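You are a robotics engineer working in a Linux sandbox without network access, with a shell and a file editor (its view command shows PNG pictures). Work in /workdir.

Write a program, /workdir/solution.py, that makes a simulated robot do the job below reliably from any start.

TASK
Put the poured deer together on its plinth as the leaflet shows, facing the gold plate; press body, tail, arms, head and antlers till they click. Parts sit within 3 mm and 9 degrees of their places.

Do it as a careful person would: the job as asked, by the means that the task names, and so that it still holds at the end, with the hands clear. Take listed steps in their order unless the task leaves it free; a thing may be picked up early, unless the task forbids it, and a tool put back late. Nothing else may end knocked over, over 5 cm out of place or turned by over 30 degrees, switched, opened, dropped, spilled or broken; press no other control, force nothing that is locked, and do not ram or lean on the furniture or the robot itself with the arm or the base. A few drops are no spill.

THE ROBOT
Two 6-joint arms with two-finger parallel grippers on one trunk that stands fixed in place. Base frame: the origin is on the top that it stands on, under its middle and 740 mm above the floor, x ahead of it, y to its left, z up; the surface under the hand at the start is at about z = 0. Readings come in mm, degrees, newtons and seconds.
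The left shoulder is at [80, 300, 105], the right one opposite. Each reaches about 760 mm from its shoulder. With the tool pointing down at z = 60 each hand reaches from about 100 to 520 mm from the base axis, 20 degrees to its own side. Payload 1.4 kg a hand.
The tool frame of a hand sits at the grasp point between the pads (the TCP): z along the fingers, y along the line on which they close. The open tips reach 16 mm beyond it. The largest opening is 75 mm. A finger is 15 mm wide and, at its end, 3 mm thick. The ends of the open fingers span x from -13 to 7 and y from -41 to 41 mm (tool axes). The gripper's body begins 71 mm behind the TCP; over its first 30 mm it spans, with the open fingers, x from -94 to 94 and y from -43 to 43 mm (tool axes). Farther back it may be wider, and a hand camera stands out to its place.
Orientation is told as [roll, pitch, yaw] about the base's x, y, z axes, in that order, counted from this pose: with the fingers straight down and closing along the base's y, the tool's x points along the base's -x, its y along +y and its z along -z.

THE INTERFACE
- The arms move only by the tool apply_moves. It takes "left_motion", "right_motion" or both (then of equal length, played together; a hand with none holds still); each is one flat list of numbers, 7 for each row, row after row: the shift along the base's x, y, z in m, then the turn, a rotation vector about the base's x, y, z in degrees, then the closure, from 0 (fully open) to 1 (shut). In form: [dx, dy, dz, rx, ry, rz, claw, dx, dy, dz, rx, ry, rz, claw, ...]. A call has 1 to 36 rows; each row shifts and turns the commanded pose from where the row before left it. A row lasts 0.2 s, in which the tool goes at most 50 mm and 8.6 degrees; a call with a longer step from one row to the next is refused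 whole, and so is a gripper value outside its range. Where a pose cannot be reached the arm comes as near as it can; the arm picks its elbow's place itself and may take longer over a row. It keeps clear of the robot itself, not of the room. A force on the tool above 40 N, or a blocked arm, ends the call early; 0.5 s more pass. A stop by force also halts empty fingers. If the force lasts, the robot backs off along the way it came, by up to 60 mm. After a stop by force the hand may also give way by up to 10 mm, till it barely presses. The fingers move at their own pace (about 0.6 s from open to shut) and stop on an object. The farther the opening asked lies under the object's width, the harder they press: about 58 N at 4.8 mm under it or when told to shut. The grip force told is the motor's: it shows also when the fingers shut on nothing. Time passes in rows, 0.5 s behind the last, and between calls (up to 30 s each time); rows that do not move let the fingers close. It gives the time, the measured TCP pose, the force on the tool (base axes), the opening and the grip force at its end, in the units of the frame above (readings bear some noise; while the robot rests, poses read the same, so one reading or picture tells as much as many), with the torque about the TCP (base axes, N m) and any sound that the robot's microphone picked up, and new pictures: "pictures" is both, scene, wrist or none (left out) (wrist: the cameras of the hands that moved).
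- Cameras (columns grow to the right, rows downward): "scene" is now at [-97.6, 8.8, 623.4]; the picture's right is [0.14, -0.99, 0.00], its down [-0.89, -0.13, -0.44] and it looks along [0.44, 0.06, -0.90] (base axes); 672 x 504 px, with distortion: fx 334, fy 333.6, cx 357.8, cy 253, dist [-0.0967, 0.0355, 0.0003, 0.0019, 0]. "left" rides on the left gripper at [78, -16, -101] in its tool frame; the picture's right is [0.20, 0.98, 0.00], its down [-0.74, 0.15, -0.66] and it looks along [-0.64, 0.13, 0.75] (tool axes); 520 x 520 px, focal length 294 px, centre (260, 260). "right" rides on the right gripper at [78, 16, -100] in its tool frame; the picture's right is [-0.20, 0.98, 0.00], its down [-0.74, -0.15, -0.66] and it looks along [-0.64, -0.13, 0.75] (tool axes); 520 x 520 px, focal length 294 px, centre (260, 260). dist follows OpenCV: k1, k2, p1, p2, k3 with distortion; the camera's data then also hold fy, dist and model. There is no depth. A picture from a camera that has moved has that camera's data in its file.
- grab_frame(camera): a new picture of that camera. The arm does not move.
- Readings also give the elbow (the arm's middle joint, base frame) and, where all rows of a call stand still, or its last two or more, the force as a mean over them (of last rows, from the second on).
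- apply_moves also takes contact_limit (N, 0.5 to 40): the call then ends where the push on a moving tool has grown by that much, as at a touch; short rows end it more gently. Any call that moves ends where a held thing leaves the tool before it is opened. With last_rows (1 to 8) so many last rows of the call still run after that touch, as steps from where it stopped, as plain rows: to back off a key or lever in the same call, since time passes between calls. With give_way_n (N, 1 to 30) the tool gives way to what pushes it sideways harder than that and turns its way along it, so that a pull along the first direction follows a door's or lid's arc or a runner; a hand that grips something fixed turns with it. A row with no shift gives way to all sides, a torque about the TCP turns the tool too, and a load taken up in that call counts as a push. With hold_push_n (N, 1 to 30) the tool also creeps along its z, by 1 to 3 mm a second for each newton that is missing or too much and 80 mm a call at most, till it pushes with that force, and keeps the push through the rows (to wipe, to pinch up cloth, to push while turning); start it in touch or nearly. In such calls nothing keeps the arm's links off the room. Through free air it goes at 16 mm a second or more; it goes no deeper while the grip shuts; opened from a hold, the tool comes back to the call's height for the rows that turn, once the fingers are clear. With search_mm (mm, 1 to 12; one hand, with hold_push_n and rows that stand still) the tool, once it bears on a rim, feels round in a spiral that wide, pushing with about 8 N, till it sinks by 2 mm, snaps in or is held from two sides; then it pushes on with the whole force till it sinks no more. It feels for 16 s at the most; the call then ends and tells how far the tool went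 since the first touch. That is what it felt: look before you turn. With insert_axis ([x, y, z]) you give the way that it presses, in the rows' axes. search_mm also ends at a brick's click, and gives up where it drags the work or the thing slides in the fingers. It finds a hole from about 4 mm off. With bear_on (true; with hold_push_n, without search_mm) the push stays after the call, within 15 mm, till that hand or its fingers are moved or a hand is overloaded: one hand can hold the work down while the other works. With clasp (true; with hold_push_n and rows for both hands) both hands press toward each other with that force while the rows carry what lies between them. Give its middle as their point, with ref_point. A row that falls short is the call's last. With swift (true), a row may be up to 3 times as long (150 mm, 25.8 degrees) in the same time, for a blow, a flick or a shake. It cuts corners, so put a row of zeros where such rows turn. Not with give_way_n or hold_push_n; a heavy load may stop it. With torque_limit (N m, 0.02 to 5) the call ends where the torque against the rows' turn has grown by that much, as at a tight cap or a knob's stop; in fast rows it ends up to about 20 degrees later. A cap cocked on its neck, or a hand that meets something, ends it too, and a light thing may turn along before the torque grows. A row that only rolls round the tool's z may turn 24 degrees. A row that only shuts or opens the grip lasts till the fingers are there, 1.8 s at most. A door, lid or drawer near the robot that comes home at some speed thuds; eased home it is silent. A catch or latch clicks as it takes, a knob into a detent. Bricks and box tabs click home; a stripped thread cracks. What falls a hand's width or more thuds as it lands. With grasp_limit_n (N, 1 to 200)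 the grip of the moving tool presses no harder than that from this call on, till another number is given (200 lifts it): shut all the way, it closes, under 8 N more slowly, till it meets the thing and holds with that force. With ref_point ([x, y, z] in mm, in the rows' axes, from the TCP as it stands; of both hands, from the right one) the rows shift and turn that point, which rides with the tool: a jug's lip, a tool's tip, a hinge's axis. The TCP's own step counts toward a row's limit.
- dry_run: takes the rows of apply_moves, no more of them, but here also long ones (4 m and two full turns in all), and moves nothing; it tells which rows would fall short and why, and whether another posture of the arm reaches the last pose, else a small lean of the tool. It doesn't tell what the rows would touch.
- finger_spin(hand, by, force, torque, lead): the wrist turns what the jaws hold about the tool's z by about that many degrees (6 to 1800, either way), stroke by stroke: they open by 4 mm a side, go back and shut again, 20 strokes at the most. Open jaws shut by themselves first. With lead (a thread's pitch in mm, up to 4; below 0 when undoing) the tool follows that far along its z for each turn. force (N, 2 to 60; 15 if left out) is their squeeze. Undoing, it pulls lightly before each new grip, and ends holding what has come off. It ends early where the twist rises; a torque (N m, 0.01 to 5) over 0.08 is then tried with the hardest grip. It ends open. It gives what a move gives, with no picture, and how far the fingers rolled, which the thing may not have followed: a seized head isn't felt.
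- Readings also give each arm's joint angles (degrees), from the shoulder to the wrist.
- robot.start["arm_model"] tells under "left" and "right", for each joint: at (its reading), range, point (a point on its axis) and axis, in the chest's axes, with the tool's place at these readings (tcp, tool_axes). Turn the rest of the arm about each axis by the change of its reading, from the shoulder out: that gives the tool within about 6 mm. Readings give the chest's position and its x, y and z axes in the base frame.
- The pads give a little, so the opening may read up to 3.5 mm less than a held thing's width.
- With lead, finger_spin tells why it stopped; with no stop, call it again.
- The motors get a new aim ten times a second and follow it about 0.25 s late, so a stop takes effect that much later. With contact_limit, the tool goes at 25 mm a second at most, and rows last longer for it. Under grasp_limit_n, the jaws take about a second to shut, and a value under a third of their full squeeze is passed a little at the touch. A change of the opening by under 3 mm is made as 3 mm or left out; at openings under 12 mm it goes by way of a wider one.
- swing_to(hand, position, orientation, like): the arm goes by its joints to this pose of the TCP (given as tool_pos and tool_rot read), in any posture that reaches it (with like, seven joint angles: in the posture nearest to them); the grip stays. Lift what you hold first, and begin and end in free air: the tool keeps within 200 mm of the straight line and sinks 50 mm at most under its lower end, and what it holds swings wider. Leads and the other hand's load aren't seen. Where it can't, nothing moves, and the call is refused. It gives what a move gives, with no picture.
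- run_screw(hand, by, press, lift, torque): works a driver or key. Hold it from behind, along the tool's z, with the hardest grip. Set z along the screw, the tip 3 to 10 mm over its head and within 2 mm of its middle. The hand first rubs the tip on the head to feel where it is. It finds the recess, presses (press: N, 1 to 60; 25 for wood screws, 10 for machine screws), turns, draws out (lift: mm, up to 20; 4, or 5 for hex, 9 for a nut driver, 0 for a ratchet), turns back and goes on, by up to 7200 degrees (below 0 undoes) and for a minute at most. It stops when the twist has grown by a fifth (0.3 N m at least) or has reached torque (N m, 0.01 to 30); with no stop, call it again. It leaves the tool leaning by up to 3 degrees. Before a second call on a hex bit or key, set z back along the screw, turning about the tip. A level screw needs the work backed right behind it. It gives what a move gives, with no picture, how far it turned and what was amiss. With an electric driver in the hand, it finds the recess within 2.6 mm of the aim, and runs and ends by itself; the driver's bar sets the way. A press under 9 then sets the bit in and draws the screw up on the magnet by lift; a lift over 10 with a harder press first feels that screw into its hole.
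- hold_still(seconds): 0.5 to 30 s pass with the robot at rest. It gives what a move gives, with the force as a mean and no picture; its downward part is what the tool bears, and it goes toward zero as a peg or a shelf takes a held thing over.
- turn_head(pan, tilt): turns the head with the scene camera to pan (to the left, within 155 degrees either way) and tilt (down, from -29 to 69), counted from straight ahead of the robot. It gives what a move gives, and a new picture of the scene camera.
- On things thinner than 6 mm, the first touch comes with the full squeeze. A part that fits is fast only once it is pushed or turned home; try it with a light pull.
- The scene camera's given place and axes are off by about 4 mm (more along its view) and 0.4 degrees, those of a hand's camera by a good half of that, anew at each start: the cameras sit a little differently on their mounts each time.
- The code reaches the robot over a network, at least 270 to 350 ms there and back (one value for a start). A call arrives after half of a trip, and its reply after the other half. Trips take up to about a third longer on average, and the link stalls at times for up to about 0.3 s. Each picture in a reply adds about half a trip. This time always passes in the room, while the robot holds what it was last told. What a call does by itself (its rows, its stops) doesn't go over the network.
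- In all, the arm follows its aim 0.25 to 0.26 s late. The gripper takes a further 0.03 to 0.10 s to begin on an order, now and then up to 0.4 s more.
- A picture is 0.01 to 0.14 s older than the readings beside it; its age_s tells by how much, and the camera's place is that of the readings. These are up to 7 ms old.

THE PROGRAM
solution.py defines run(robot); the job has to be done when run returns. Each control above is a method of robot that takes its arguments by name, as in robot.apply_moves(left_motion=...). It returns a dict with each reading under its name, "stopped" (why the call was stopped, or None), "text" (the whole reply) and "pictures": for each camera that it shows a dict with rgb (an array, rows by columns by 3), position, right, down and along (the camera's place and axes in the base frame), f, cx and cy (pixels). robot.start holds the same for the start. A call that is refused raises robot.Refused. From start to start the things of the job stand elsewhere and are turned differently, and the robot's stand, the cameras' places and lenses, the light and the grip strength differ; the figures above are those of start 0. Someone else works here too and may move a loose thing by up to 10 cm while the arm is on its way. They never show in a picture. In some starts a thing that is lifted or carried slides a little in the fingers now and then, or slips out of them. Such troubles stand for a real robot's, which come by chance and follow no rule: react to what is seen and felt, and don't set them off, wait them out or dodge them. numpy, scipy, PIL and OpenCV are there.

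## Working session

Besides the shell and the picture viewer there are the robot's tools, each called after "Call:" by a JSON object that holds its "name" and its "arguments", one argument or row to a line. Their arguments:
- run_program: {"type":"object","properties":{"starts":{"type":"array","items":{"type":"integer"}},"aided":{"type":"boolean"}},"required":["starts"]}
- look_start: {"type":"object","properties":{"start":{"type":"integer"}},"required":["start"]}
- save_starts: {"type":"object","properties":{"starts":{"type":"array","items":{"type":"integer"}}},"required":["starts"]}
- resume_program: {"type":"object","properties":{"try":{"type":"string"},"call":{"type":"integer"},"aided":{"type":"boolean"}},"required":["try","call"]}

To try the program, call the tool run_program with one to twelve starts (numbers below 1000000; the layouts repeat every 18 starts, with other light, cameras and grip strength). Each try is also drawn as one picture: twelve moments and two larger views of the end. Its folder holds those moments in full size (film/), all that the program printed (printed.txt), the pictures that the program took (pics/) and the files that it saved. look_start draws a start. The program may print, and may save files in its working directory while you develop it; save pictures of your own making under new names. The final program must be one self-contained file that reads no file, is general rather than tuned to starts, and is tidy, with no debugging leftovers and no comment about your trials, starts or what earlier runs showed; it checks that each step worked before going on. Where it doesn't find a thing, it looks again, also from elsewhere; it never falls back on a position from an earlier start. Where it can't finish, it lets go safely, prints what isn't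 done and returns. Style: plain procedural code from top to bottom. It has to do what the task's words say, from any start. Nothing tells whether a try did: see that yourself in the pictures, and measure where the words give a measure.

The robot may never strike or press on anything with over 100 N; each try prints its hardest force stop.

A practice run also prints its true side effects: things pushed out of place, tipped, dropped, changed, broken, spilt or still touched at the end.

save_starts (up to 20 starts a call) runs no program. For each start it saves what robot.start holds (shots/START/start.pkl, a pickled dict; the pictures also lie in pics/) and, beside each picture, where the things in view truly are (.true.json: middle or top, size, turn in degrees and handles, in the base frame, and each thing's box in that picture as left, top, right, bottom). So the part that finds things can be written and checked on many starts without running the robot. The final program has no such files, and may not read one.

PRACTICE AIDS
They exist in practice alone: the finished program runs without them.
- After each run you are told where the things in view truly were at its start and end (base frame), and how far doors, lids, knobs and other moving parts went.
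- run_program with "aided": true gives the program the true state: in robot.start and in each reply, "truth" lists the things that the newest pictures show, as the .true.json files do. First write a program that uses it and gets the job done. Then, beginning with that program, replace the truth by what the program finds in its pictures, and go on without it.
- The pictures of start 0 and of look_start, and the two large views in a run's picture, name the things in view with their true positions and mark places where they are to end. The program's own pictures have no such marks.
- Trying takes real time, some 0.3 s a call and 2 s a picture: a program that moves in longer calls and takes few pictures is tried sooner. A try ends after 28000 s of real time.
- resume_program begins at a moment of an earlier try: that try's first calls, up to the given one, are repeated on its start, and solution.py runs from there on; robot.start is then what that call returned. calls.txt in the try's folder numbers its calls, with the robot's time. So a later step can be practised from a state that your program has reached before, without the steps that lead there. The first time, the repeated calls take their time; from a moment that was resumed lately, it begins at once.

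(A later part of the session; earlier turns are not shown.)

Call:
{"name": "run_program", "arguments": {
  "starts": [382,383,384,385,386,387,388,389,390,391,392,393]
}}

```text
start 382: the program ran to its end; ended at 1336 s after 549 calls; force stops 0; side effects: none; picture: runs/067_start382/film.png
truly, at the start (base frame, mm): figure plinth middle [297.0, 70.0, 32.0], turned -147.0 degrees; deer leg middle [205.0, 260.0, 18.0], turned -176.0 degrees; deer leg middle [297.0, 230.0, 18.0], turned 80.0 degrees; bell collar middle [158.0, -118.0, 6.0], turned -125.0 degrees; deer body middle [128.0, 47.0, 37.0], turned 87.0 degrees; deer head middle [125.0, 178.0, 23.0], turned -167.0 degrees; deer tail middle [323.0, -149.0, 51.0], turned -72.0 degrees; deer arm middle [394.0, -333.0, 10.0], turned -81.0 degrees; antler middle [299.0, -113.0, 61.0], turned -162.0 degrees; deer arm middle [425.0, 74.0, 10.0], turned -63.0 degrees; antler middle [338.0, -233.0, 61.0], turned 18.0 degrees; figure parts rack middle [319.0, -150.0, 22.0], turned -72.0 degrees; deer leaflet middle [582.0, 111.0, 133.0], turned -90.0 degrees
truly, at the end (base frame, mm): figure plinth middle [296.0, 69.0, 32.0], turned -146.0 degrees; deer leg middle [282.0, 60.0, 32.0], turned 24.0 degrees; deer leg middle [310.0, 79.0, 32.0], turned -158.0 degrees; bell collar middle [294.0, 73.0, 106.0], turned -145.0 degrees; deer body middle [299.0, 65.0, 87.0], turned -146.0 degrees; deer head middle [294.0, 73.0, 135.0], turned -146.0 degrees; deer tail middle [315.0, 41.0, 74.0], turned -147.0 degrees; deer arm middle [267.0, 49.0, 89.0], turned -146.0 degrees; antler middle [280.0, 58.0, 176.0], turned -146.0 degrees; deer arm middle [326.0, 89.0, 89.0], turned -146.0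 degrees; antler middle [314.0, 81.0, 176.0], turned -146.0 degrees
head: the head has slipped out of the left hand
The deer is put together.

start 383: the program ran to its end; ended at 1182 s after 488 calls; force stops 0; side effects: none; picture: runs/067_start383/film.png
truly, at the start (base frame, mm): figure plinth middle [302.0, 137.0, 32.0], turned -95.0 degrees; deer leg middle [173.0, 225.0, 18.0], turned -47.0 degrees; deer leg middle [129.0, 431.0, 18.0], turned 48.0 degrees; bell collar middle [171.0, 305.0, 6.0], turned 159.0 degrees; deer body middle [358.0, 401.0, 37.0], turned 79.0 degrees; deer head middle [328.0, 256.0, 23.0], turned -170.0 degrees; deer tail middle [247.0, -123.0, 51.0], turned -69.0 degrees; deer arm middle [282.0, -68.0, 10.0], turned -69.0 degrees; antler middle [221.0, -88.0, 61.0], turned -159.0 degrees; deer arm middle [178.0, 46.0, 10.0], turned 17.0 degrees; antler middle [268.0, -206.0, 61.0], turned 21.0 degrees; figure parts rack middle [244.0, -125.0, 22.0], turned -69.0 degrees; deer leaflet middle [609.0, 124.0, 133.0], turned -88.0 degrees
truly, at the end (base frame, mm): figure plinth middle [301.0, 135.0, 32.0], turned -95.0 degrees; deer leg middle [302.0, 152.0, 32.0], turned 158.0 degrees; deer leg middle [299.0, 119.0, 32.0], turned -167.0 degrees; bell collar middle [296.0, 136.0, 106.0], turned -95.0 degrees; deer body middle [306.0, 135.0, 87.0], turned -95.0 degrees; deer head middle [297.0, 136.0, 135.0], turned -95.0 degrees; deer tail middle [335.0, 133.0, 74.0], turned -93.0 degrees; deer arm middle [297.0, 100.0, 89.0], turned -96.0 degrees; antler middle [299.0, 115.0, 176.0], turned -96.0 degrees; deer arm middle [304.0, 171.0, 89.0], turned -95.0 degrees; antler middle [302.0, 156.0,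 176.0], turned -95.0 degrees
The deer is put together.

start 384: the program ran to its end; ended at 1195 s after 478 calls; force stops 0; side effects: none; picture: runs/067_start384/film.png
truly, at the start (base frame, mm): figure plinth middle [225.0, -42.0, 32.0], turned -116.0 degrees; deer leg middle [305.0, 167.0, 18.0], turned -95.0 degrees; deer leg middle [434.0, 150.0, 18.0], turned 103.0 degrees; bell collar middle [351.0, -142.0, 6.0], turned 58.0 degrees; deer body middle [126.0, 112.0, 37.0], turned 154.0 degrees; deer head middle [465.0, 358.0, 23.0], turned 85.0 degrees; deer tail middle [449.0, -139.0, 51.0], turned -81.0 degrees; deer arm middle [307.0, 80.0, 10.0], turned -12.0 degrees; antler middle [431.0, -99.0, 61.0], turned -171.0 degrees; deer arm middle [468.0, -341.0, 10.0], turned -77.0 degrees; antler middle [450.0, -224.0, 61.0], turned 9.0 degrees; figure parts rack middle [445.0, -140.0, 22.0], turned -81.0 degrees; deer leaflet middle [645.0, 31.0, 133.0], turned -100.0 degrees
truly, at the end (base frame, mm): figure plinth middle [224.0, -42.0, 32.0], turned -117.0 degrees; deer leg middle [232.0, -27.0, 32.0], turned -13.0 degrees; deer leg middle [217.0, -57.0, 32.0], turned 16.0 degrees; bell collar middle [220.0, -39.0, 106.0], turned -120.0 degrees; deer body middle [229.0, -44.0, 87.0], turned -117.0 degrees; deer head middle [221.0, -40.0, 136.0], turned -115.0 degrees; deer tail middle [255.0, -58.0, 74.0], turned -119.0 degrees; deer arm middle [208.0, -74.0, 89.0], turned -118.0 degrees; antler middle [216.0, -59.0, 177.0], turned -116.0 degrees; deer arm middle [241.0, -10.0, 89.0], turned -117.0 degrees; antler middle [234.0, -22.0, 175.0], turned -115.0 degrees
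The deer is put together.

start 385: the program ran to its end; ended at 6431 s after 1797 calls; force stops 0; side effects: none; picture: runs/067_start385/film.png
truly, at the start (base frame, mm): figure plinth middle [236.0, 231.0, 32.0], turned -56.0 degrees; deer leg middle [167.0, 116.0, 18.0], turned 32.0 degrees; deer leg middle [394.0, 91.0, 18.0], turned 17.0 degrees; bell collar middle [454.0, -288.0, 6.0], turned 14.0 degrees; deer body middle [403.0, 347.0, 37.0], turned -58.0 degrees; deer head middle [406.0, 507.0, 23.0], turned 146.0 degrees; deer tail middle [283.0, -159.0, 51.0], turned -74.0 degrees; deer arm middle [298.0, 2.0, 10.0], turned 8.0 degrees; antler middle [260.0, -122.0, 61.0], turned -164.0 degrees; deer arm middle [299.0, 60.0, 10.0], turned -155.0 degrees; antler middle [295.0, -243.0, 61.0], turned 16.0 degrees; figure parts rack middle [279.0, -160.0, 22.0], turned -74.0 degrees; deer leaflet middle [618.0, -10.0, 133.0], turned -83.0 degrees
truly, at the end (base frame, mm): figure plinth middle [278.0, 174.0, 32.0], turned -55.0 degrees; deer leg middle [268.0, 188.0, 32.0], turned 21.0 degrees; deer leg middle [287.0, 161.0, 32.0], turned -8.0 degrees; bell collar middle [454.0, -288.0, 6.0], turned 14.0 degrees; deer body middle [282.0, 177.0, 87.0], turned -55.0 degrees; deer head middle [406.0, 507.0, 23.0], turned 146.0 degrees; deer tail middle [492.0, 155.0, 7.0], turned 37.0 degrees; deer arm middle [298.0, 2.0, 10.0], turned 8.0 degrees; antler middle [260.0, -122.0, 61.0], turned -164.0 degrees; deer arm middle [299.0, 60.0, 10.0], turned -155.0 degrees; antler middle [295.0, -242.0, 61.0], turned 16.0 degrees
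tail: the tail has slipped out of the left hand
tail: the tail is nowhere to be seen
tail: the tail is nowhere to be seen
tail: the tail is nowhere to be seen
tail: the tail is nowhere to be seen
tail: the tail is nowhere to be seen
tail: the tail is nowhere to be seen
tail: the tail is nowhere to be seen
tail: the tail is nowhere to be seen
tail: the tail is nowhere to be seen
bring: the tail could not be brought home
Not done: tail, orange arm, green arm, collar, head, gold antler, blue antler.

start 386: the program ran to its end; ended at 1220 s after 505 calls; force stops 0; side effects: none; picture: runs/067_start386/film.png
truly, at the start (base frame, mm): figure plinth middle [371.0, 162.0, 32.0], turned 173.0 degrees; deer leg middle [293.0, 345.0, 18.0], turned 11.0 degrees; bell collar middle [326.0, 263.0, 6.0], turned 120.0 degrees; deer body middle [470.0, 365.0, 37.0], turned -139.0 degrees; deer head middle [223.0, 134.0, 23.0], turned 82.0 degrees; deer tail middle [319.0, -25.0, 51.0], turned -93.0 degrees; deer arm middle [487.0, 220.0, 10.0], turned 134.0 degrees; antler middle [310.0, 17.0, 61.0], turned 177.0 degrees; deer arm middle [465.0, -14.0, 10.0], turned -129.0 degrees; antler middle [304.0, -109.0, 61.0], turned -3.0 degrees; figure parts rack middle [315.0, -25.0, 22.0], turned -93.0 degrees; deer leaflet middle [656.0, 103.0, 133.0], turned -91.0 degrees
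truly, at the end (base frame, mm): figure plinth middle [371.0, 163.0, 32.0], turned 172.0 degrees; deer leg middle [354.0, 165.0, 32.0], turned -85.0 degrees; bell collar middle [371.0, 167.0, 106.0], turned 172.0 degrees; deer body middle [370.0, 158.0, 87.0], turned 172.0 degrees; deer head middle [371.0, 167.0, 135.0], turned 172.0 degrees; deer tail middle [366.0, 129.0, 74.0], turned 173.0 degrees; deer arm middle [335.0, 168.0, 89.0], turned 172.0 degrees; antler middle [351.0, 166.0, 176.0], turned 173.0 degrees; antler middle [391.0, 160.0, 176.0], turned 172.0 degrees
The deer is put together.

start 387: the program ran to its end; ended at 1424 s after 642 calls; force stops 0; side effects: none; picture: runs/067_start387/film.png
truly, at the start (base frame, mm): figure plinth middle [437.0, -113.0, 32.0], turned -169.0 degrees; deer leg middle [220.0, 50.0, 18.0], turned -104.0 degrees; deer leg middle [341.0, 265.0, 18.0], turned 139.0 degrees; bell collar middle [333.0, -71.0, 6.0], turned 121.0 degrees; deer body middle [136.0, 30.0, 37.0], turned -9.0 degrees; deer head middle [387.0, 101.0, 23.0], turned 158.0 degrees; deer tail middle [367.0, -308.0, 51.0], turned -114.0 degrees; deer arm middle [226.0, -335.0, 10.0], turned 143.0 degrees; antler middle [374.0, -265.0, 61.0], turned 156.0 degrees; deer arm middle [318.0, -149.0, 10.0], turned -44.0 degrees; antler middle [322.0, -380.0, 61.0], turned -24.0 degrees; figure parts rack middle [363.0, -307.0, 22.0], turned -114.0 degrees; deer leaflet middle [624.0, -101.0, 133.0], turned -91.0 degrees
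truly, at the end (base frame, mm): figure plinth middle [438.0, -112.0, 32.0], turned -169.0 degrees; deer leg middle [421.0, -115.0, 32.0], turned -79.0 degrees; deer leg middle [454.0, -109.0, 32.0], turned 78.0 degrees; bell collar middle [436.0, -107.0, 106.0], turned -169.0 degrees; deer body middle [439.0, -117.0, 87.0], turned -169.0 degrees; deer head middle [437.0, -108.0, 136.0], turned -170.0 degrees; deer tail middle [444.0, -145.0, 74.0], turned -170.0 degrees; deer arm middle [402.0, -119.0, 89.0], turned -169.0 degrees; antler middle [419.0, -116.0, 176.0], turned -170.0 degrees; deer arm middle [473.0, -105.0, 89.0], turned -171.0 degrees; antler middle [459.0, -108.0, 175.0], turned -170.0 degrees
green arm: the green arm does not click
green arm: the green arm does not click
green arm: the green arm does not click
The deer is put together.

start 388: the program ran to its end; ended at 1478 s after 593 calls; force stops 0; side effects: none; picture: runs/067_start388/film.png
truly, at the start (base frame, mm): figure plinth middle [204.0, 52.0, 32.0], turned 159.0 degrees; deer leg middle [384.0, 314.0, 18.0], turned -72.0 degrees; deer leg middle [423.0, 70.0, 18.0], turned 2.0 degrees; bell collar middle [227.0, -96.0, 6.0], turned -111.0 degrees; deer body middle [138.0, 209.0, 37.0], turned -167.0 degrees; deer head middle [448.0, 387.0, 23.0], turned -174.0 degrees; deer tail middle [348.0, -203.0, 51.0], turned -63.0 degrees; deer arm middle [319.0, 152.0, 10.0], turned -133.0 degrees; antler middle [319.0, -171.0, 61.0], turned -153.0 degrees; deer arm middle [228.0, -257.0, 10.0], turned 168.0 degrees; antler middle [376.0, -284.0, 61.0], turned 27.0 degrees; figure parts rack middle [345.0, -205.0, 22.0], turned -63.0 degrees; deer leaflet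 middle [576.0, 33.0, 133.0], turned -96.0 degrees
truly, at the end (base frame, mm): figure plinth middle [204.0, 52.0, 32.0], turned 159.0 degrees; deer leg middle [188.0, 58.0, 32.0], turned 74.0 degrees; bell collar middle [205.0, 57.0, 106.0], turned 158.0 degrees; deer body middle [202.0, 47.0, 87.0], turned 158.0 degrees; deer head middle [206.0, 56.0, 135.0], turned 157.0 degrees; deer tail middle [191.0, 21.0, 74.0], turned 156.0 degrees; deer arm middle [171.0, 66.0, 89.0], turned 158.0 degrees; antler middle [186.0, 60.0, 176.0], turned 157.0 degrees; deer arm middle [237.0, 38.0, 89.0], turned 157.0 degrees; antler middle [224.0, 44.0, 175.0], turned 158.0 degrees
The deer is put together.

start 389: the program ran to its end; ended at 1483 s after 610 calls; force stops 0; side effects: none; picture: runs/067_start389/film.png
truly, at the start (base frame, mm): figure plinth middle [210.0, 224.0, 32.0], turned -142.0 degrees; deer leg middle [330.0, 69.0, 18.0], turned 105.0 degrees; deer leg middle [375.0, 488.0, 18.0], turned -17.0 degrees; bell collar middle [452.0, -144.0, 6.0], turned -10.0 degrees; deer body middle [450.0, 448.0, 37.0], turned -75.0 degrees; deer head middle [431.0, 311.0, 23.0], turned -157.0 degrees; deer tail middle [467.0, 75.0, 51.0], turned -89.0 degrees; deer arm middle [357.0, 409.0, 10.0], turned 170.0 degrees; antler middle [455.0, 117.0, 61.0], turned -179.0 degrees; deer arm middle [259.0, 109.0, 10.0], turned -94.0 degrees; antler middle [457.0, -9.0, 61.0], turned 1.0 degrees; deer leaflet middle [654.0, 279.0, 133.0], turned -92.0 degrees; figure parts rack middle [463.0, 75.0, 22.0], turned -89.0 degrees
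truly, at the end (base frame, mm): figure plinth middle [248.0, 225.0, 32.0], turned -164.0 degrees; deer leg middle [232.0, 220.0, 32.0], turned -146.0 degrees; bell collar middle [247.0, 229.0, 106.0], turned -164.0 degrees; deer body middle [249.0, 220.0, 87.0], turned -164.0 degrees; deer head middle [247.0, 229.0, 136.0], turned -164.0 degrees; deer tail middle [257.0, 192.0, 74.0], turned -164.0 degrees; deer arm middle [213.0, 215.0, 89.0], turned -164.0 degrees; antler middle [230.0, 220.0, 177.0], turned -164.0 degrees; antler middle [270.0, 232.0, 175.0], turned -164.0 degrees
The deer is put together.

start 390: the program ran to its end; ended at 1333 s after 520 calls; force stops 0; side effects: none; picture: runs/067_start390/film.png
truly, at the start (base frame, mm): figure plinth middle [156.0, -13.0, 32.0], turned -129.0 degrees; deer leg middle [362.0, -12.0, 18.0], turned 74.0 degrees; deer leg middle [318.0, 244.0, 18.0], turned -179.0 degrees; bell collar middle [172.0, -237.0, 6.0], turned 86.0 degrees; deer body middle [221.0, 177.0, 37.0], turned -109.0 degrees; deer head middle [414.0, 275.0, 23.0], turned 144.0 degrees; deer tail middle [385.0, -221.0, 51.0], turned -101.0 degrees; deer arm middle [408.0, 73.0, 10.0], turned 78.0 degrees; antler middle [382.0, -178.0, 61.0], turned 169.0 degrees; deer arm middle [260.0, -161.0, 10.0], turned -92.0 degrees; antler middle [357.0, -301.0, 61.0], turned -11.0 degrees; figure parts rack middle [381.0, -221.0, 22.0], turned -101.0 degrees; deer leaflet middle [598.0, -53.0, 133.0], turned -85.0 degrees
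truly, at the end (base frame, mm): figure plinth middle [156.0, -13.0, 32.0], turned -129.0 degrees; deer leg middle [145.0, -26.0, 32.0], turned 34.0 degrees; deer leg middle [166.0, 1.0, 32.0], turned -83.0 degrees; bell collar middle [152.0, -9.0, 106.0], turned -128.0 degrees; deer body middle [160.0, -16.0, 87.0], turned -129.0 degrees; deer head middle [153.0, -10.0, 136.0], turned -131.0 degrees; deer tail middle [182.0, -34.0, 74.0], turned -130.0 degrees; deer arm middle [133.0, -40.0, 89.0], turned -130.0 degrees; antler middle [144.0, -27.0, 177.0], turned -131.0 degrees; deer arm middle [178.0, 15.0, 89.0], turned -129.0 degrees; antler middle [170.0, 4.0, 175.0], turned -131.0 degrees
collar: the collar is not where it should be
The deer is put together.

start 391: the program ran to its end; ended at 1195 s after 519 calls; force stops 0; side effects: none; picture: runs/067_start391/film.png
truly, at the start (base frame, mm): figure plinth middle [403.0, 187.0, 32.0], turned -145.0 degrees; deer leg middle [317.0, 10.0, 18.0], turned 46.0 degrees; deer leg middle [336.0, 315.0, 18.0], turned 42.0 degrees; bell collar middle [221.0, 19.0, 6.0], turned -144.0 degrees; deer body middle [156.0, 180.0, 37.0], turned -125.0 degrees; deer head middle [248.0, 179.0, 23.0], turned 92.0 degrees; deer tail middle [377.0, -147.0, 51.0], turned -105.0 degrees; deer arm middle [483.0, -141.0, 10.0], turned 19.0 degrees; antler middle [377.0, -104.0, 61.0], turned 165.0 degrees; deer arm middle [270.0, -195.0, 10.0], turned -169.0 degrees; antler middle [344.0, -225.0, 61.0], turned -15.0 degrees; figure parts rack middle [373.0, -146.0, 22.0], turned -105.0 degrees; deer leaflet middle [612.0, 200.0, 133.0], turned -94.0 degrees
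truly, at the end (base frame, mm): figure plinth middle [403.0, 183.0, 32.0], turned -149.0 degrees; deer leg middle [388.0, 175.0, 32.0], turned -23.0 degrees; bell collar middle [400.0, 187.0, 106.0], turned -149.0 degrees; deer body middle [405.0, 179.0, 87.0], turned -148.0 degrees; deer head middle [401.0, 187.0, 135.0], turned -149.0 degrees; deer tail middle [421.0, 154.0, 74.0], turned -148.0 degrees; deer arm middle [372.0, 165.0, 89.0], turned -149.0 degrees; antler middle [386.0, 174.0, 176.0], turned -149.0 degrees; antler middle [421.0, 195.0, 175.0], turned -149.0 degrees
The deer is put together.

start 392: the program ran to its end; ended at 1749 s after 705 calls; force stops 0; side effects: none; picture: runs/067_start392/film.png
truly, at the start (base frame, mm): figure plinth middle [377.0, 95.0, 32.0], turned -167.0 degrees; deer leg middle [127.0, -8.0, 18.0], turned 115.0 degrees; deer leg middle [325.0, -11.0, 18.0], turned -63.0 degrees; bell collar middle [169.0, -175.0, 6.0], turned 44.0 degrees; deer body middle [352.0, 247.0, 37.0], turned 46.0 degrees; deer head middle [338.0, 370.0, 23.0], turned 60.0 degrees; deer tail middle [338.0, -178.0, 51.0], turned -69.0 degrees; deer arm middle [194.0, 26.0, 10.0], turned 54.0 degrees; antler middle [312.0, -143.0, 61.0], turned -159.0 degrees; deer arm middle [405.0, -177.0, 8.0], turned 112.0 degrees; antler middle [358.0, -261.0, 61.0], turned 21.0 degrees; figure parts rack middle [334.0, -180.0, 22.0], turned -69.0 degrees; deer leaflet middle [618.0, 88.0, 133.0], turned -88.0 degrees
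truly, at the end (base frame, mm): figure plinth middle [379.0, 98.0, 32.0], turned -170.0 degrees; deer leg middle [363.0, 95.0, 32.0], turned 36.0 degrees; bell collar middle [379.0, 103.0, 106.0], turned -171.0 degrees; deer body middle [380.0, 93.0, 87.0], turned -170.0 degrees; deer head middle [379.0, 102.0, 136.0], turned -170.0 degrees; deer tail middle [385.0, 64.0, 74.0], turned -170.0 degrees; deer arm middle [344.0, 92.0, 89.0], turned -171.0 degrees; antler middle [360.0, 94.0, 176.0], turned -168.0 degrees; antler middle [401.0, 102.0, 175.0], turned -170.0 degrees
body: the body has slipped out of the left hand
body: the body has slipped out of the left hand
green arm: the green arm does not click
green arm: the green arm does not click
The deer is put together.

start 393: the program ran to its end; ended at 1385 s after 589 calls; force stops 0; side effects: none; picture: runs/067_start393/film.png
truly, at the start (base frame, mm): figure plinth middle [349.0, -62.0, 32.0], turned 91.0 degrees; deer leg middle [490.0, -45.0, 18.0], turned 93.0 degrees; deer leg middle [292.0, 230.0, 18.0], turned -140.0 degrees; bell collar middle [110.0, -189.0, 6.0], turned -41.0 degrees; deer body middle [276.0, 121.0, 37.0], turned -63.0 degrees; deer head middle [178.0, -4.0, 23.0], turned 47.0 degrees; deer tail middle [408.0, -246.0, 51.0], turned -61.0 degrees; deer arm middle [481.0, -401.0, 10.0], turned 107.0 degrees; antler middle [378.0, -215.0, 61.0], turned -151.0 degrees; antler middle [439.0, -325.0, 61.0], turned 29.0 degrees; figure parts rack middle [405.0, -248.0, 22.0], turned -61.0 degrees; deer leaflet middle [645.0, -117.0, 133.0], turned -93.0 degrees
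truly, at the end (base frame, mm): figure plinth middle [273.0, -126.0, 32.0], turned 89.0 degrees; deer leg middle [273.0, -143.0, 32.0], turned 163.0 degrees; deer leg middle [273.0, -109.0, 32.0], turned -20.0 degrees; bell collar middle [278.0, -127.0, 106.0], turned 89.0 degrees; deer body middle [268.0, -126.0, 87.0], turned 89.0 degrees; deer head middle [277.0, -127.0, 135.0], turned 90.0 degrees; deer tail middle [239.0, -126.0, 74.0], turned 90.0 degrees; deer arm middle [273.0, -90.0, 89.0], turned 90.0 degrees; antler middle [273.0, -107.0, 176.0], turned 91.0 degrees; deer arm middle [273.0, -162.0, 89.0], turned 89.0 degrees; antler middle [273.0, -148.0, 175.0], turned 89.0 degrees
The deer is put together.
```

```bash
cd /workdir && cmp solution.py /tmp/solution_066.py && echo final && ls runs/067_start385/pics | grep png | wc -l && ls runs/067_start385/pics | grep scene.png | head -30 | tr '\n' ' ' && cat src/52_finding.py
```

```text
final
884
000_scene.png 001_scene.png 002_scene.png 006_scene.png 048_scene.png 067_scene.png 068_scene.png 1003_scene.png 1014_scene.png 1017_scene.png 1020_scene.png 1023_scene.png 1050_scene.png 1065_scene.png 107_scene.png 1080_scene.png 1083_scene.png 1094_scene.png 1117_scene.png 1121_scene.png 1125_scene.png 1140_scene.png 1165_scene.png 1168_scene.png 1207_scene.png 1210_scene.png 1213_scene.png 1236_scene.png 1257_scene.png 1274_scene.png # ---------------------------------------------------------------- finding things

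LOOK_ALIKE = {"gold": ("orange", "brass"), "orange": ("gold", "brass", "wood"), "pink": ("red",), "red": ("pink",),
              "teal": ("blue", "green"), "green": ("teal",), "purple": ("blue", "pink"), "blue": ("purple",), "white": ("steel",)}
EDGE_WORTH = 4  # how many mm of the right colour beside an outline an edge along it is worth


def paint(image, view, points, value, origin=(0, 0)):
    """Fill the outline of those of the points, given in the camera's frame, that lie before it."""
    points = points[points[:, 2] > 10]
    if len(points) > 2:
        hull = cv2.convexHull((project(view, points) - origin).astype(np.float32))
        outward = hull - hull.mean(0)
        hull -= 0.5 * outward / np.maximum(np.linalg.norm(outward, axis=-1, keepdims=True), 1)
        cv2.fillConvexPoly(image, np.round(hull * 8).astype(np.int32), value, shift=3)


def open_pixels(view, covers):
    """1 where neither the robot nor one of the covers (thing, piece) is in the picture, else 0."""
    back, taken = inverse(view["pose"]), np.zeros(view["rgb"].shape[:2], np.uint8)
    poses = poses_without()
    for name, piece in covers:
        paint(taken, view, apply(back @ poses[name], SHAPES[name]["corners"][piece["index"]]), 1)
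    for hand in HANDS:
        for shape, _, T in fingers_of(hand):
            corners = apply(back @ pose_of(hand) @ T, shape["corners"])
            for piece in shape["pieces"]:
                paint(taken, view, corners[piece["index"]], 1)
        for *centre, radius in np.vstack([balls_now(hand)[ON_FINGERS:], (*arm_base(hand), 50)]):
            centre = apply(back, centre)
            if centre[2] > 1.5 * radius and np.hypot(*centre[:2]) < 1.6 * centre[2]:
                size = radius * view["focal"][0] / centre[2]
                cv2.circle(taken, tuple(np.round(project(view, centre)).astype(int).tolist()), int(size), 1, -1)
    return 1.0 - cv2.dilate(taken, np.ones((3, 3), np.uint8)).astype(np.float32)


def pieces_without(*names):
    return [(name, piece) for name in things if name not in names for piece in SHAPES[name]["pieces"]]


def has_fallen(name):
    return things.get(name, {}).get("fallen", False)


def pixels_per_mm(view, point):
    return view["focal"][0] / max(apply(inverse(view["pose"]), point)[2], 80)


def whiteness(view, reach):
    """How much each pixel is part of a colourless patch that ends, all round and within reach pixels, at an edge toward darker."""
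    down, right = np.gradient(np.log(cv2.GaussianBlur(view["rgb"].min(2) + 0.1, (0, 0), 1.2)))
    reach, ends = int(reach), []
    for x, y, _ in ring(0, 1, n=12):
        ray = cv2.line(np.zeros((2 * reach + 1,) * 2, np.uint8), (reach, reach), (round(reach * (1 + x)), round(reach * (1 + y))), 1)
        ends.append(cv2.dilate(np.clip(-(x * right + y * down) / 0.016 - 0.5, 0, 1), ray))
    enclosed = np.clip(2 * np.sort(ends, axis=0)[:4].mean(0) - 0.5, 0, 1)
    return enclosed * likeness(1.4 * view["rgb"] / view["rgb"].max(2, keepdims=True), "white") * (view["rgb"].max(2) > 0.5)


def edge_directions(image, faint):
    """Two pictures that tell the direction of an image's edges, whichever side is the brighter, and fade out at faint slopes."""
    down, right = np.gradient(np.atleast_3d(cv2.GaussianBlur(image, (0, 0), 1.0)), axis=(0, 1))
    doubled = ((right + 1j * down) ** 2).mean(2)
    doubled /= np.abs(doubled) + faint ** 2
    return np.dstack([doubled.real, doubled.imag]).astype(np.float32)


def evidence_for(view, name, ground=None):
    """For each colour of a thing, how far each pixel speaks for it (up to 0.5) or against it. Other things but the ground hide it.

    For a fallen part, only what is new in the head's picture counts, and in a hand's picture its "edges" count too.
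    """
    covers, main = pieces_without(name, ground), colour_of(name)
    free = open_pixels(view, covers)
    colours = dict.fromkeys(piece["colour"] for piece in SHAPES[name]["pieces"] if piece["colour"] != "steel")
    likes = {colour: likeness(view["rgb"], colour or main) for colour in colours}
    if "white" in likes:
        eye = view["pose"][:3, 3]
        distance = min(np.linalg.norm(eye - pose_of(name if name in things else None)[:3, 3]), max(1.2 * eye[2], 260))
        likes["white"] = whiteness(view, 26 * view["focal"][0] / distance)
    if has_fallen(name):
        likes[main] = likes[main] * view.get("changed", 1)
    evidence = {colour: free * (like - 0.5) * (1 if colour else -1) for colour, like in likes.items()}
    if has_fallen(name):
        unmistakable = open_pixels(view, [cover for cover in covers if cover[1]["colour"] in (None, main, *LOOK_ALIKE.get(main, ()))])
        evidence[main] += (1 - free) * unmistakable * np.maximum(likes[main] - 0.5, 0)
    if (has_fallen(name) or main == "white") and "changed" not in view:
        evidence["edges"] = free[..., None] * edge_directions(np.log(view["rgb"]), 0.02)
    return {colour: image.astype(np.float32) for colour, image in evidence.items()}


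def colour_fit(view, evidence, name, pose, radius):
    """How well a thing at pose explains the picture's colours when shifted by up to radius pixels: gain, area, shift."""
    shape, T = SHAPES[name], inverse(view["pose"]) @ pose
    corners = apply(T, shape["corners"])
    pixels = project(view, corners)
    low, high = np.floor(pixels.min(0)).astype(int) - 2, np.ceil(pixels.max(0)).astype(int) + 3
    size = np.array(view["rgb"].shape[1::-1])
    if corners[:, 2].min() < 20 or (high < 0).any() or (low > size).any() or (high - low).max() > 700:
        return -np.inf, 1, np.zeros(2)
    colours, eye = [colour for colour in evidence if colour != "edges"], inverse(T)[:3, 3]
    labels = np.zeros((high - low)[::-1], np.uint8)
    main = [piece for piece in shape["pieces"] if piece["colour"] == colours[0]]
    under, over = [], []
    for piece in shape["pieces"]:
        if piece["colour"] in colours[1:]:
            nearest = shape["corners"][piece["index"][np.argmin(corners[piece["index"], 2])]][None]
            way_in, way_out = ray_span(main[0]["planes"], eye, nearest)
            (under if way_in[0] < min(way_out[0], 1 - 2 / np.linalg.norm(eye)) else over).append(piece)
    for piece in under + main + over:
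        paint(labels, view, corners[piece["index"]], colours.index(piece["colour"]) + 1, low)
    stencils = {colour: (labels == number + 1).astype(np.float32) for number, colour in enumerate(colours)}
    if "edges" in evidence:
        worth = EDGE_WORTH * view["focal"][0] / T[2, 3]
        stencils["edges"] = np.float32(worth / 2) * edge_directions((labels > 0).astype(np.float32), 0.3)
    gain = 0
    for colour, stencil in stencils.items():
        window = cv2.warpAffine(evidence[colour], np.c_[np.eye(2), radius - low], tuple((high - low + 2 * radius).tolist()))
        gain = gain + cv2.matchTemplate(window, stencil, cv2.TM_CCORR)
    _, best, _, at = cv2.minMaxLoc(gain)
    return best, max((labels > 0).sum(), 1), np.array(at) - radius


def shifted_to(view, name, pose, pixel):
    """The pose slid along the table until the thing's middle shows at the pixel."""
    middle = middle_of(name, pose)
    return frame(pixel_at_height(view, pixel, middle[2]) - middle) @ pose


def fit_on_table(view, evidence, name, poses, radius):
    """The best of the poses, each slid to where it fits best: gain, area and pose."""
    fits = [(*colour_fit(view, evidence, name, pose, radius), pose) for pose in poses]
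    gain, area, shift, pose = max(fits, key=lambda fit: fit[0])
    pixel = project(view, apply(inverse(view["pose"]), middle_of(name, pose)))
    return gain, area, shifted_to(view, name, pose, pixel + shift)


def turned(name, pose, angle):
    middle = middle_of(name, pose)
    return frame(middle) @ standing(0, 0, 0, angle) @ frame(-middle) @ pose


def could_lie_at(name, pose):
    """Tells whether a pose is on the table and clear of the robot's trunk and feet."""
    x, y, _ = middle_of(name, pose)
    near_robot = min(np.hypot(x, y), np.hypot(x - 60, abs(y) - 300)) < (70 if name in PLACES else 100)
    return (-80 if has_fallen(name) else 20) < x < BOOTH[0] and abs(y) < BOOTH[1] and not near_robot


def sightings(view, name):
    """Poses on the table that would explain a patch of the thing's colour, with their merit (0 to 1), best first."""
    evidence, found = evidence_for(view, name), []
    main = evidence[colour_of(name)]
    patches = cv2.morphologyEx((main > 0.05).astype(np.uint8), cv2.MORPH_CLOSE, np.ones((3, 3), np.uint8))
    stats, centres = cv2.connectedComponentsWithStats(patches)[2:]
    rests = [rest_pose(name, up) for up in RESTS[kind_of(name)]]
    for patch in np.argsort(-stats[1:, cv2.CC_STAT_AREA])[:12] + 1:
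        first = shifted_to(view, name, rests[0], centres[patch])
        area = colour_fit(view, evidence, name, first, 0)[1]
        if not could_lie_at(name, first) or not (0.1 if has_fallen(name) else 0.25) < stats[patch, cv2.CC_STAT_AREA] / area < 6:
            continue
        radius, fits = int(0.25 * np.sqrt(area)) + 2, []
        for rest in rests:
            pose = shifted_to(view, name, rest, centres[patch])
            for angles, within in ((range(0, 360, 60), 2 * radius), (range(0, 360, 15), radius), ((0, -4, 4, -8, 8), 3)):
                round_about = kind_of(name) == "leg" and abs(rest[2, 2]) > 0.9
                poses = [pose] if round_about else [turned(name, pose, angle) for angle in angles]
                gain, area, pose = fit_on_table(view, evidence, name, poses, within)
            for length in (30, 30, 30, 12) if name == "rack" else ():
                gain, area, pose = fit_on_table(view, evidence, name, [pose @ standing(x, 0) for x in (0, -length, length)], 4)
            unusual = rest[2, 2] < 0.99 and kind_of(name) not in PEGGED
            fits.append((gain * (1 - unusual * (0.02 if has_fallen(name) else 0.25)), area, pose))
        gain, area, pose = max(fits, key=lambda fit: fit[0])
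        if could_lie_at(name, pose):
            found.append((2 * gain / max(area, (area + stats[patch, cv2.CC_STAT_AREA]) / 2), pose))
    return sorted(found, key=lambda sighting: -sighting[0])


def free_posts(name):
    """The poses in which a part can stand in the posts of the rack that hold no other part."""
    others = np.array([apply(inverse(pose_of("rack")), pose[:3, 3]) for pose in poses_without(name).values()])
    return [pose for pose in post_poses(name) if np.linalg.norm(others - pose[:3, 3], axis=1).min() > 25]


def likeliest_post(view, name):
    """The post and turn in the rack that best explain a part's colour."""
    evidence, rack = evidence_for(view, name, "rack"), pose_of("rack")
    return max(free_posts(name), key=lambda pose: colour_fit(view, evidence, name, rack @ pose, 4)[0])


def crossing(views, pixels):
    """The point that lies nearest to the lines of sight through a pixel of each view."""
    eyes, rays = np.array([(view["pose"][:3, 3], pixel_ray(view, pixel)) for view, pixel in zip(views, pixels)]).transpose(1, 0, 2)
    across = np.eye(3) - rays[:, :, None] * rays[:, None]
    return np.linalg.lstsq(np.vstack(across), np.einsum("nij,nj->ni", across, eyes).ravel(), rcond=None)[0]


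def resting_points(name, near):
    """Points on a grid about near at which the middle of a part could lie, on the table or on other things."""
    x, y = np.meshgrid(*[np.arange(-100, 101, 4) + at for at in near[:2]])
    points = np.concatenate([np.c_[x.ravel(), y.ravel(), np.full(x.size, z)] for z in range(4, 240, 4)])
    sizes = np.ptp(SHAPES[name]["corners"], axis=0)
    gaps = gaps_to_things(np.c_[points, np.zeros(len(points))][:, None], poses_without(name), sizes.max())
    return points[(gaps > -12) & (gaps < 0.55 * sizes.max())]


def colour_shares(view, name, points, slack):
    """For each point, how much of a part's colour shows about it, or about a point up to slack mm from it (0 to 1)."""
    scale = pixels_per_mm(view, middle_of(name, pose_of(name)))
    width = np.sort(np.ptp(SHAPES[name]["corners"], axis=0))[:2].mean() * 0.8
    shares = cv2.blur(np.maximum(2 * view["evidence"][colour_of(name)], 0), (int(width * scale) | 1,) * 2)
    shares = cv2.dilate(shares, np.ones((int(2 * slack * scale) | 1,) * 2, np.uint8))
    return map_coordinates(shares, project(view, apply(inverse(view["pose"]), points))[:, ::-1].T, order=1)


def fit_in_space(views, name, R, middle, reach):
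    """How well a part turned by R explains all the views when shifted by up to reach mm: gain (mm^2), R and its middle."""
    pose, gain, pixels = frame(middle, R) @ frame(-middle_of(name, np.eye(4))), 0, []
    for view in views:
        point = apply(inverse(view["pose"]), middle)
        scale = pixels_per_mm(view, middle)
        best, _, shift = colour_fit(view, view["evidence"], name, pose, int(reach * scale) + 1)
        gain += max(best, 0) / scale ** 2
        pixels.append(project(view, point) + shift)
    return gain, R, crossing(views, pixels)


def sightings_in_space(views, name, middle):
    """The poses near the point middle, any way up, that explain several views best and are unlike each other; each with its merit."""
    chance = np.random.default_rng(0)
    turns = [about(2, yaw) @ rest_pose(name, up)[:3, :3] for up in RESTS[kind_of(name)] for yaw in range(0, 360, 15)]
    fits = [fit_in_space(views, name, R, middle, 12) for R in [*turns, *Rotation.random(600, random_state=chance).as_matrix()]]
    for keep, swing, reach in ((30, 10, 6), (18, 6, 4), (12, 3.5, 2.5), (8, 2, 2)):
        starts, fits = unlike_fits(name, fits)[:keep], []
        for _, R, middle in starts:
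            fit = fit_in_space(views, name, R, middle, reach)
            for _ in range(10):
                trial = fit_in_space(views, name, turn(chance.normal(0, swing, 3)) @ fit[1], fit[2], reach)
                fit = max(fit, trial, key=lambda fit: fit[0])
            fits.append(fit)
    fits = unlike_fits(name, fits)[:5]
    return [(gain / (fits[0][0] + 1), frame(middle, R) @ frame(-middle_of(name, np.eye(4)))) for gain, R, middle in fits]


def unlike_fits(name, fits):
    """The fits, best first, without those that are turned much like a better one."""
    kept = []
    for fit in sorted(fits, key=lambda fit: -fit[0])[:150]:
        if not any(lie_alike(name, frame(R=fit[1]), frame(R=better[1])) for better in kept):
            kept.append(fit)
    return kept


def lie_alike(name, a, b):
    step = difference(a, b)
    if kind_of(name) == "leg":
        step[3:] = angle_between(a[:3, 2], b[:3, 2]), 0, 0
    if name == "collar" and a[:3, 2] @ b[:3, 2] < 0:
        step = difference(a, b @ COLLAR_OVER)
    if name == "rack":
        step[5] = wrapped(2 * step[5]) / 2
    return np.linalg.norm(step[:3]) < 30 and np.linalg.norm(step[3:]) < 25


def bore_vote(view, T):
    """Above 0 if a picture says that the collar, taken to be at T in the camera's frame, is the other way up.

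    Only its underside has a chamfer, which widens the bore there.
    """
    eye, rims = inverse(T)[:3, 3], []
    top = eye[2] > 6
    for side, radii in ((0, np.linspace(7.5, 12.5, 51)), (180, np.linspace(18.3, 13.3, 51))):
        points = radii[:, None, None] * about(2, heading(eye) + side + np.arange(-30, 31, 3))[..., 0] + (0, 0, 12 * top)
        rgb = sample(view["rgb"], project(view, apply(T, points)))
        red = np.median(rgb[..., 0] - rgb[..., 1:].mean(-1), axis=1)
        beside, on = red[:8].mean(), red[-8:].mean()
        if on - beside < 0.2 or not 0.5 < abs(unit(eye)[2]) < 0.92:
            return 0
        rims.append(radii[-1] + (radii[0] - radii[-1]) * np.clip((red - beside) / (on - beside), 0, 1).mean())
    return np.clip(sum(rims) - 15.8 - 9.83, -0.4, 0.4) * (1 if top else -1)


def sighting_of_leaflet(view):
    """The pose at which the leaflet's rim lies best on edges of the picture, with print inside it and none around it."""
    grey = np.log(cv2.GaussianBlur(view["rgb"].mean(2), (0, 0), 1.0))
    edges = np.clip(np.abs(np.dstack(np.gradient(grey)[::-1])) / 0.025, 0, 1)
    shown = open_pixels(view, pieces_without("leaflet"))[..., None]
    rim = np.vstack([np.linspace(a, b, 14)[1:-1] for a, b in zip(LEAFLET_RIM, np.roll(LEAFLET_RIM, -1, 0))])
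    rings = np.vstack([rim.mean(0) + scale * (rim - rim.mean(0)) for scale in (1, 1.12, 0.7)])
    best, steps = np.array([600.0, 0, -90]), (np.arange(-200, 201, 6), np.arange(-480, 481, 6), np.arange(-36, 37, 2))
    for blur in (1.5, 0.5):
        strength = cv2.GaussianBlur(np.float32(shown * (edges - 0.3)), (0, 0), blur)
        spots, fits = np.array(list(product(best[0] + steps[0], best[1] + steps[1], [0]))), []
        for yaw in best[2] + steps[2]:
            points = apply(inverse(view["pose"]), spots[:, None] + rings @ about(2, yaw).T)
            met = cv2.remap(strength, project(view, points).astype(np.float32), None, cv2.INTER_LINEAR).reshape(len(spots), 3, 4, -1, 2)
            merit = (met[:, :, ::2, :, 1].mean((2, 3)) + met[:, :, 1::2, :, 0].mean((2, 3))) @ (1, -1, 0.5)
            fits.append((merit.max(), np.r_[spots[merit.argmax(), :2], yaw]))
        best = max(fits, key=lambda fit: fit[0])[1]
        steps = (np.arange(-8, 9, 2), np.arange(-8, 9, 2), np.arange(-2, 2.1, 0.5))
    return standing(*best[:2], 0, best[2])
```

View /workdir/runs/067_start385/film.png

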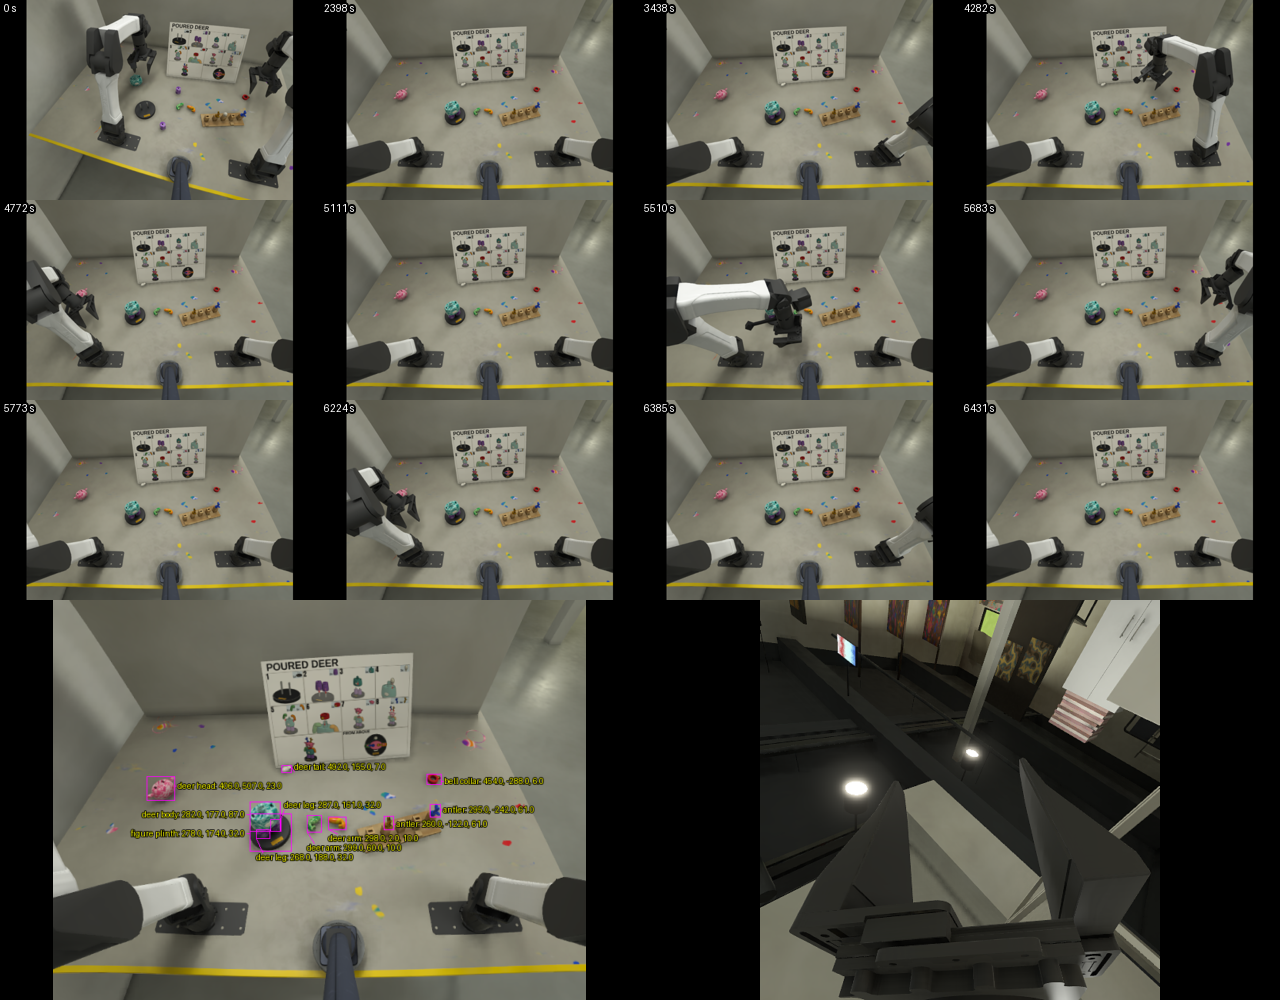

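```bash
cd /workdir && export OMP_NUM_THREADS=1 OPENBLAS_NUM_THREADS=1 && ls runs/067_start385/pics | grep png | sort -n | awk -F_ '$1>150 && $1<420' | sed 's/.png//; s/_left/l/; s/_right/r/; s/_scene/S/' | tr '\n' ' '; grep -n "LEAFLET\|leaflet" src/20_shapes.py; cat dev/util.py | head -60; grep -n "def make_view" -A16 src/30_vision.py
```

```text
153l 155l 160l 165l 167l 170l 176l 176r 185l 189l 190S 194l 196l 204l 210l 216S 218l 220S 222l 224l 226l 229l 231l 234l 236l 239l 242l 244l 246l 248l 250l 252l 255l 257l 259l 262l 264l 266l 268l 269S 271l 273l 275l 277l 279l 280S 282l 283S 285l 288l 290l 293l 295l 297l 299l 301l 304l 306l 308l 311l 313l 316l 318l 320l 321S 323l 324S 327r 329r 331r 333r 335r 337r 341l 342S 345r 347r 350l 352l 354l 358l 360l 362l 364l 366l 369r 370S 373l 375l 378r 380r 382r 384r 388l 390l 393r 394S 397r 399r 401r 403r 406r 408r 410r 411S 413r 414S 416r 417S 419r 8:LEAFLET_RIM = np.array([(-210, -96, 0), (210, -96, 0), (210, 55, 265), (-210, 55, 265)], float)
65:def leaflet_shape():
66:    rims = [np.linspace(LEAFLET_RIM, np.roll(LEAFLET_RIM, -1, 0), 12).reshape(-1, 3) + behind for behind in (0, (0, 9, 0))]
71:    "plinth": plinth_shape(), "rack": rack_shape(), "leaflet": leaflet_shape(),
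77:# The leaflet's steps in their order: each part, what takes it, and its place on that.
np.set_printoptions(precision=2, suppress=True, linewidth=180)
def tiles(ims,cols,out='/workdir/view/a.png'):
    ims=list(ims)
    while len(ims)%cols: ims.append(ims[0]*0)
    cv2.imwrite(out,np.vstack([np.hstack(ims[i:i+cols]) for i in range(0,len(ims),cols)]))
def crop_overlay(view,rgb,things,centre_cam,half_mm,size=390,label='',gamma=1):
    uv=project(view,np.array(centre_cam)); half=int(min(250,half_mm*view['focal'][0]/centre_cam[2]))
    x,y=np.clip(np.round(uv).astype(int),-100,700); sc=size/(2*half)
    if gamma!=1: rgb=(255*(rgb/255.)**gamma).astype(np.uint8)
    im=cv2.copyMakeBorder(rgb[:,:,::-1],400,400,400,400,0)[y-half+400:y+half+400,x-half+400:x+half+400]
    im=cv2.resize(im,(size,size),interpolation=cv2.INTER_CUBIC)
    l=outlines(view,things,2) if things else None
    if l is not None:
        for p in l['pixel']: cv2.circle(im,tuple(np.round((p-[x-half,y-half]+0.5)*sc-0.5).astype(int).tolist()),1 if sc>1.5 else 0,(0,255,255),-1)
    if view['dist'] is None: im=im[::-1,::-1].copy()
    cv2.putText(im,label,(5,15),0,0.5,(255,255,0),1)
    return im
def truth_poses(T):
    """poses of upright things from a truth list"""
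    out={}
    def cen(t,off=(0,0),z=0,dyaw=0): return standing(*t['centre'][:2],z,t['yaw']+dyaw)@frame((-off[0],-off[1],0))
    rack=[t for t in T if 'rack' in t['name']]
    for t in T:
        n=t['name']
        if 'plinth' in n: out['plinth']=cen(t)
        elif 'leg' in n: out['leg2' if 'leg1' in out else 'leg1']=cen(t)
        elif 'collar' in n: out['collar']=cen(t,(0,-4.7))
        elif 'body' in n: out['body']=cen(t,(0,5))
        elif 'head' in n: out['head']=cen(t,(0,-4.3))
        elif 'rack' in n: out['rack']=cen(t)
    return out
def start_truth(s):
    th=[]
    for c in ['scene','left','right']:
        for x in json.load(open(f'/workdir/shots/{s}/pics/000_{c}.true.json'))['things']:
            if not any(x['centre']==y['centre'] for y in th): th.append(x)
    return th
ARM_REST={'orange arm':(np.array([[0.2,0.15,0.97,416.41],[0.96,0.16,-0.22,59.48],[-0.18,0.98,-0.11,11.46],[0,0,0,1]]),standing(408,73,0,78)),
 'green arm':(np.array([[0.05,0.05,-1,247.67],[0.99,-0.1,0.05,-172.5],[-0.1,-0.99,-0.05,10.42],[0,0,0,1]]),standing(260,-161,0,-92))}
def truth_all(T):
    P=truth_poses(T); out={k:(None,v) for k,v in P.items() if not k.startswith('leg')}
    for a,b in (('leg1','first leg'),('leg2','second leg')):
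        if a in P: out[b]=(None,P[a])
    for t in T:
        if 'leaflet' in t['name']: out['leaflet']=(None,standing(*t['centre'][:2],0,t['yaw']))
        if t['name']=='deer arm':
            n='orange arm' if t['tilt']==97 else 'green arm'; A,B=ARM_REST[n]; A=frame(A[:3,3],Rotation.from_matrix(A[:3,:3]).as_matrix())
            out[n]=(None,standing(*t['centre'][:2],0,t['yaw'])@inverse(B)@A)
    out['tail']=('rack',standing(0,0,44)); out['gold antler']=('rack',standing(-42,0,44,-90)); out['blue antler']=('rack',standing(84,0,44,-90))
    return out
18:def make_view(picture):
19-    """A camera's picture, balanced so that the table comes out neutral and about 1 bright."""
20-    rgb = picture["rgb"].astype(np.float32) + 4
21-    some = rgb[::4, ::4].reshape(-1, 3)
22-    plain = some[(some.max(1) < 1.45 * some.min(1)) & (some.mean(1) > 90) & (some.max(1) < 250)]
23-    if len(plain) < 50:
24-        plain = some
25-    level = plain.mean(1, keepdims=True)
26-    rgb /= (np.median(plain / level, axis=0) * np.median(level)).astype(np.float32)
27-    broad = cv2.medianBlur(np.clip(rgb[::8, ::8].mean(2) * 128, 0, 255).astype(np.uint8), 15)
28-    broad = cv2.GaussianBlur(np.maximum(broad / np.float32(128), 1), (0, 0), 3)
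29-    rgb /= cv2.resize(broad, rgb.shape[1::-1])[..., None]
30-    axes = np.array([picture["right"], picture["down"], picture["along"]], float).T
31-    return {
32-        "rgb": rgb,
33-        "pose": frame(picture["position"], Rotation.from_matrix(axes).as_matrix()),
34-        "focal": np.array([picture["f"], picture.get("fy", picture["f"])]),
```

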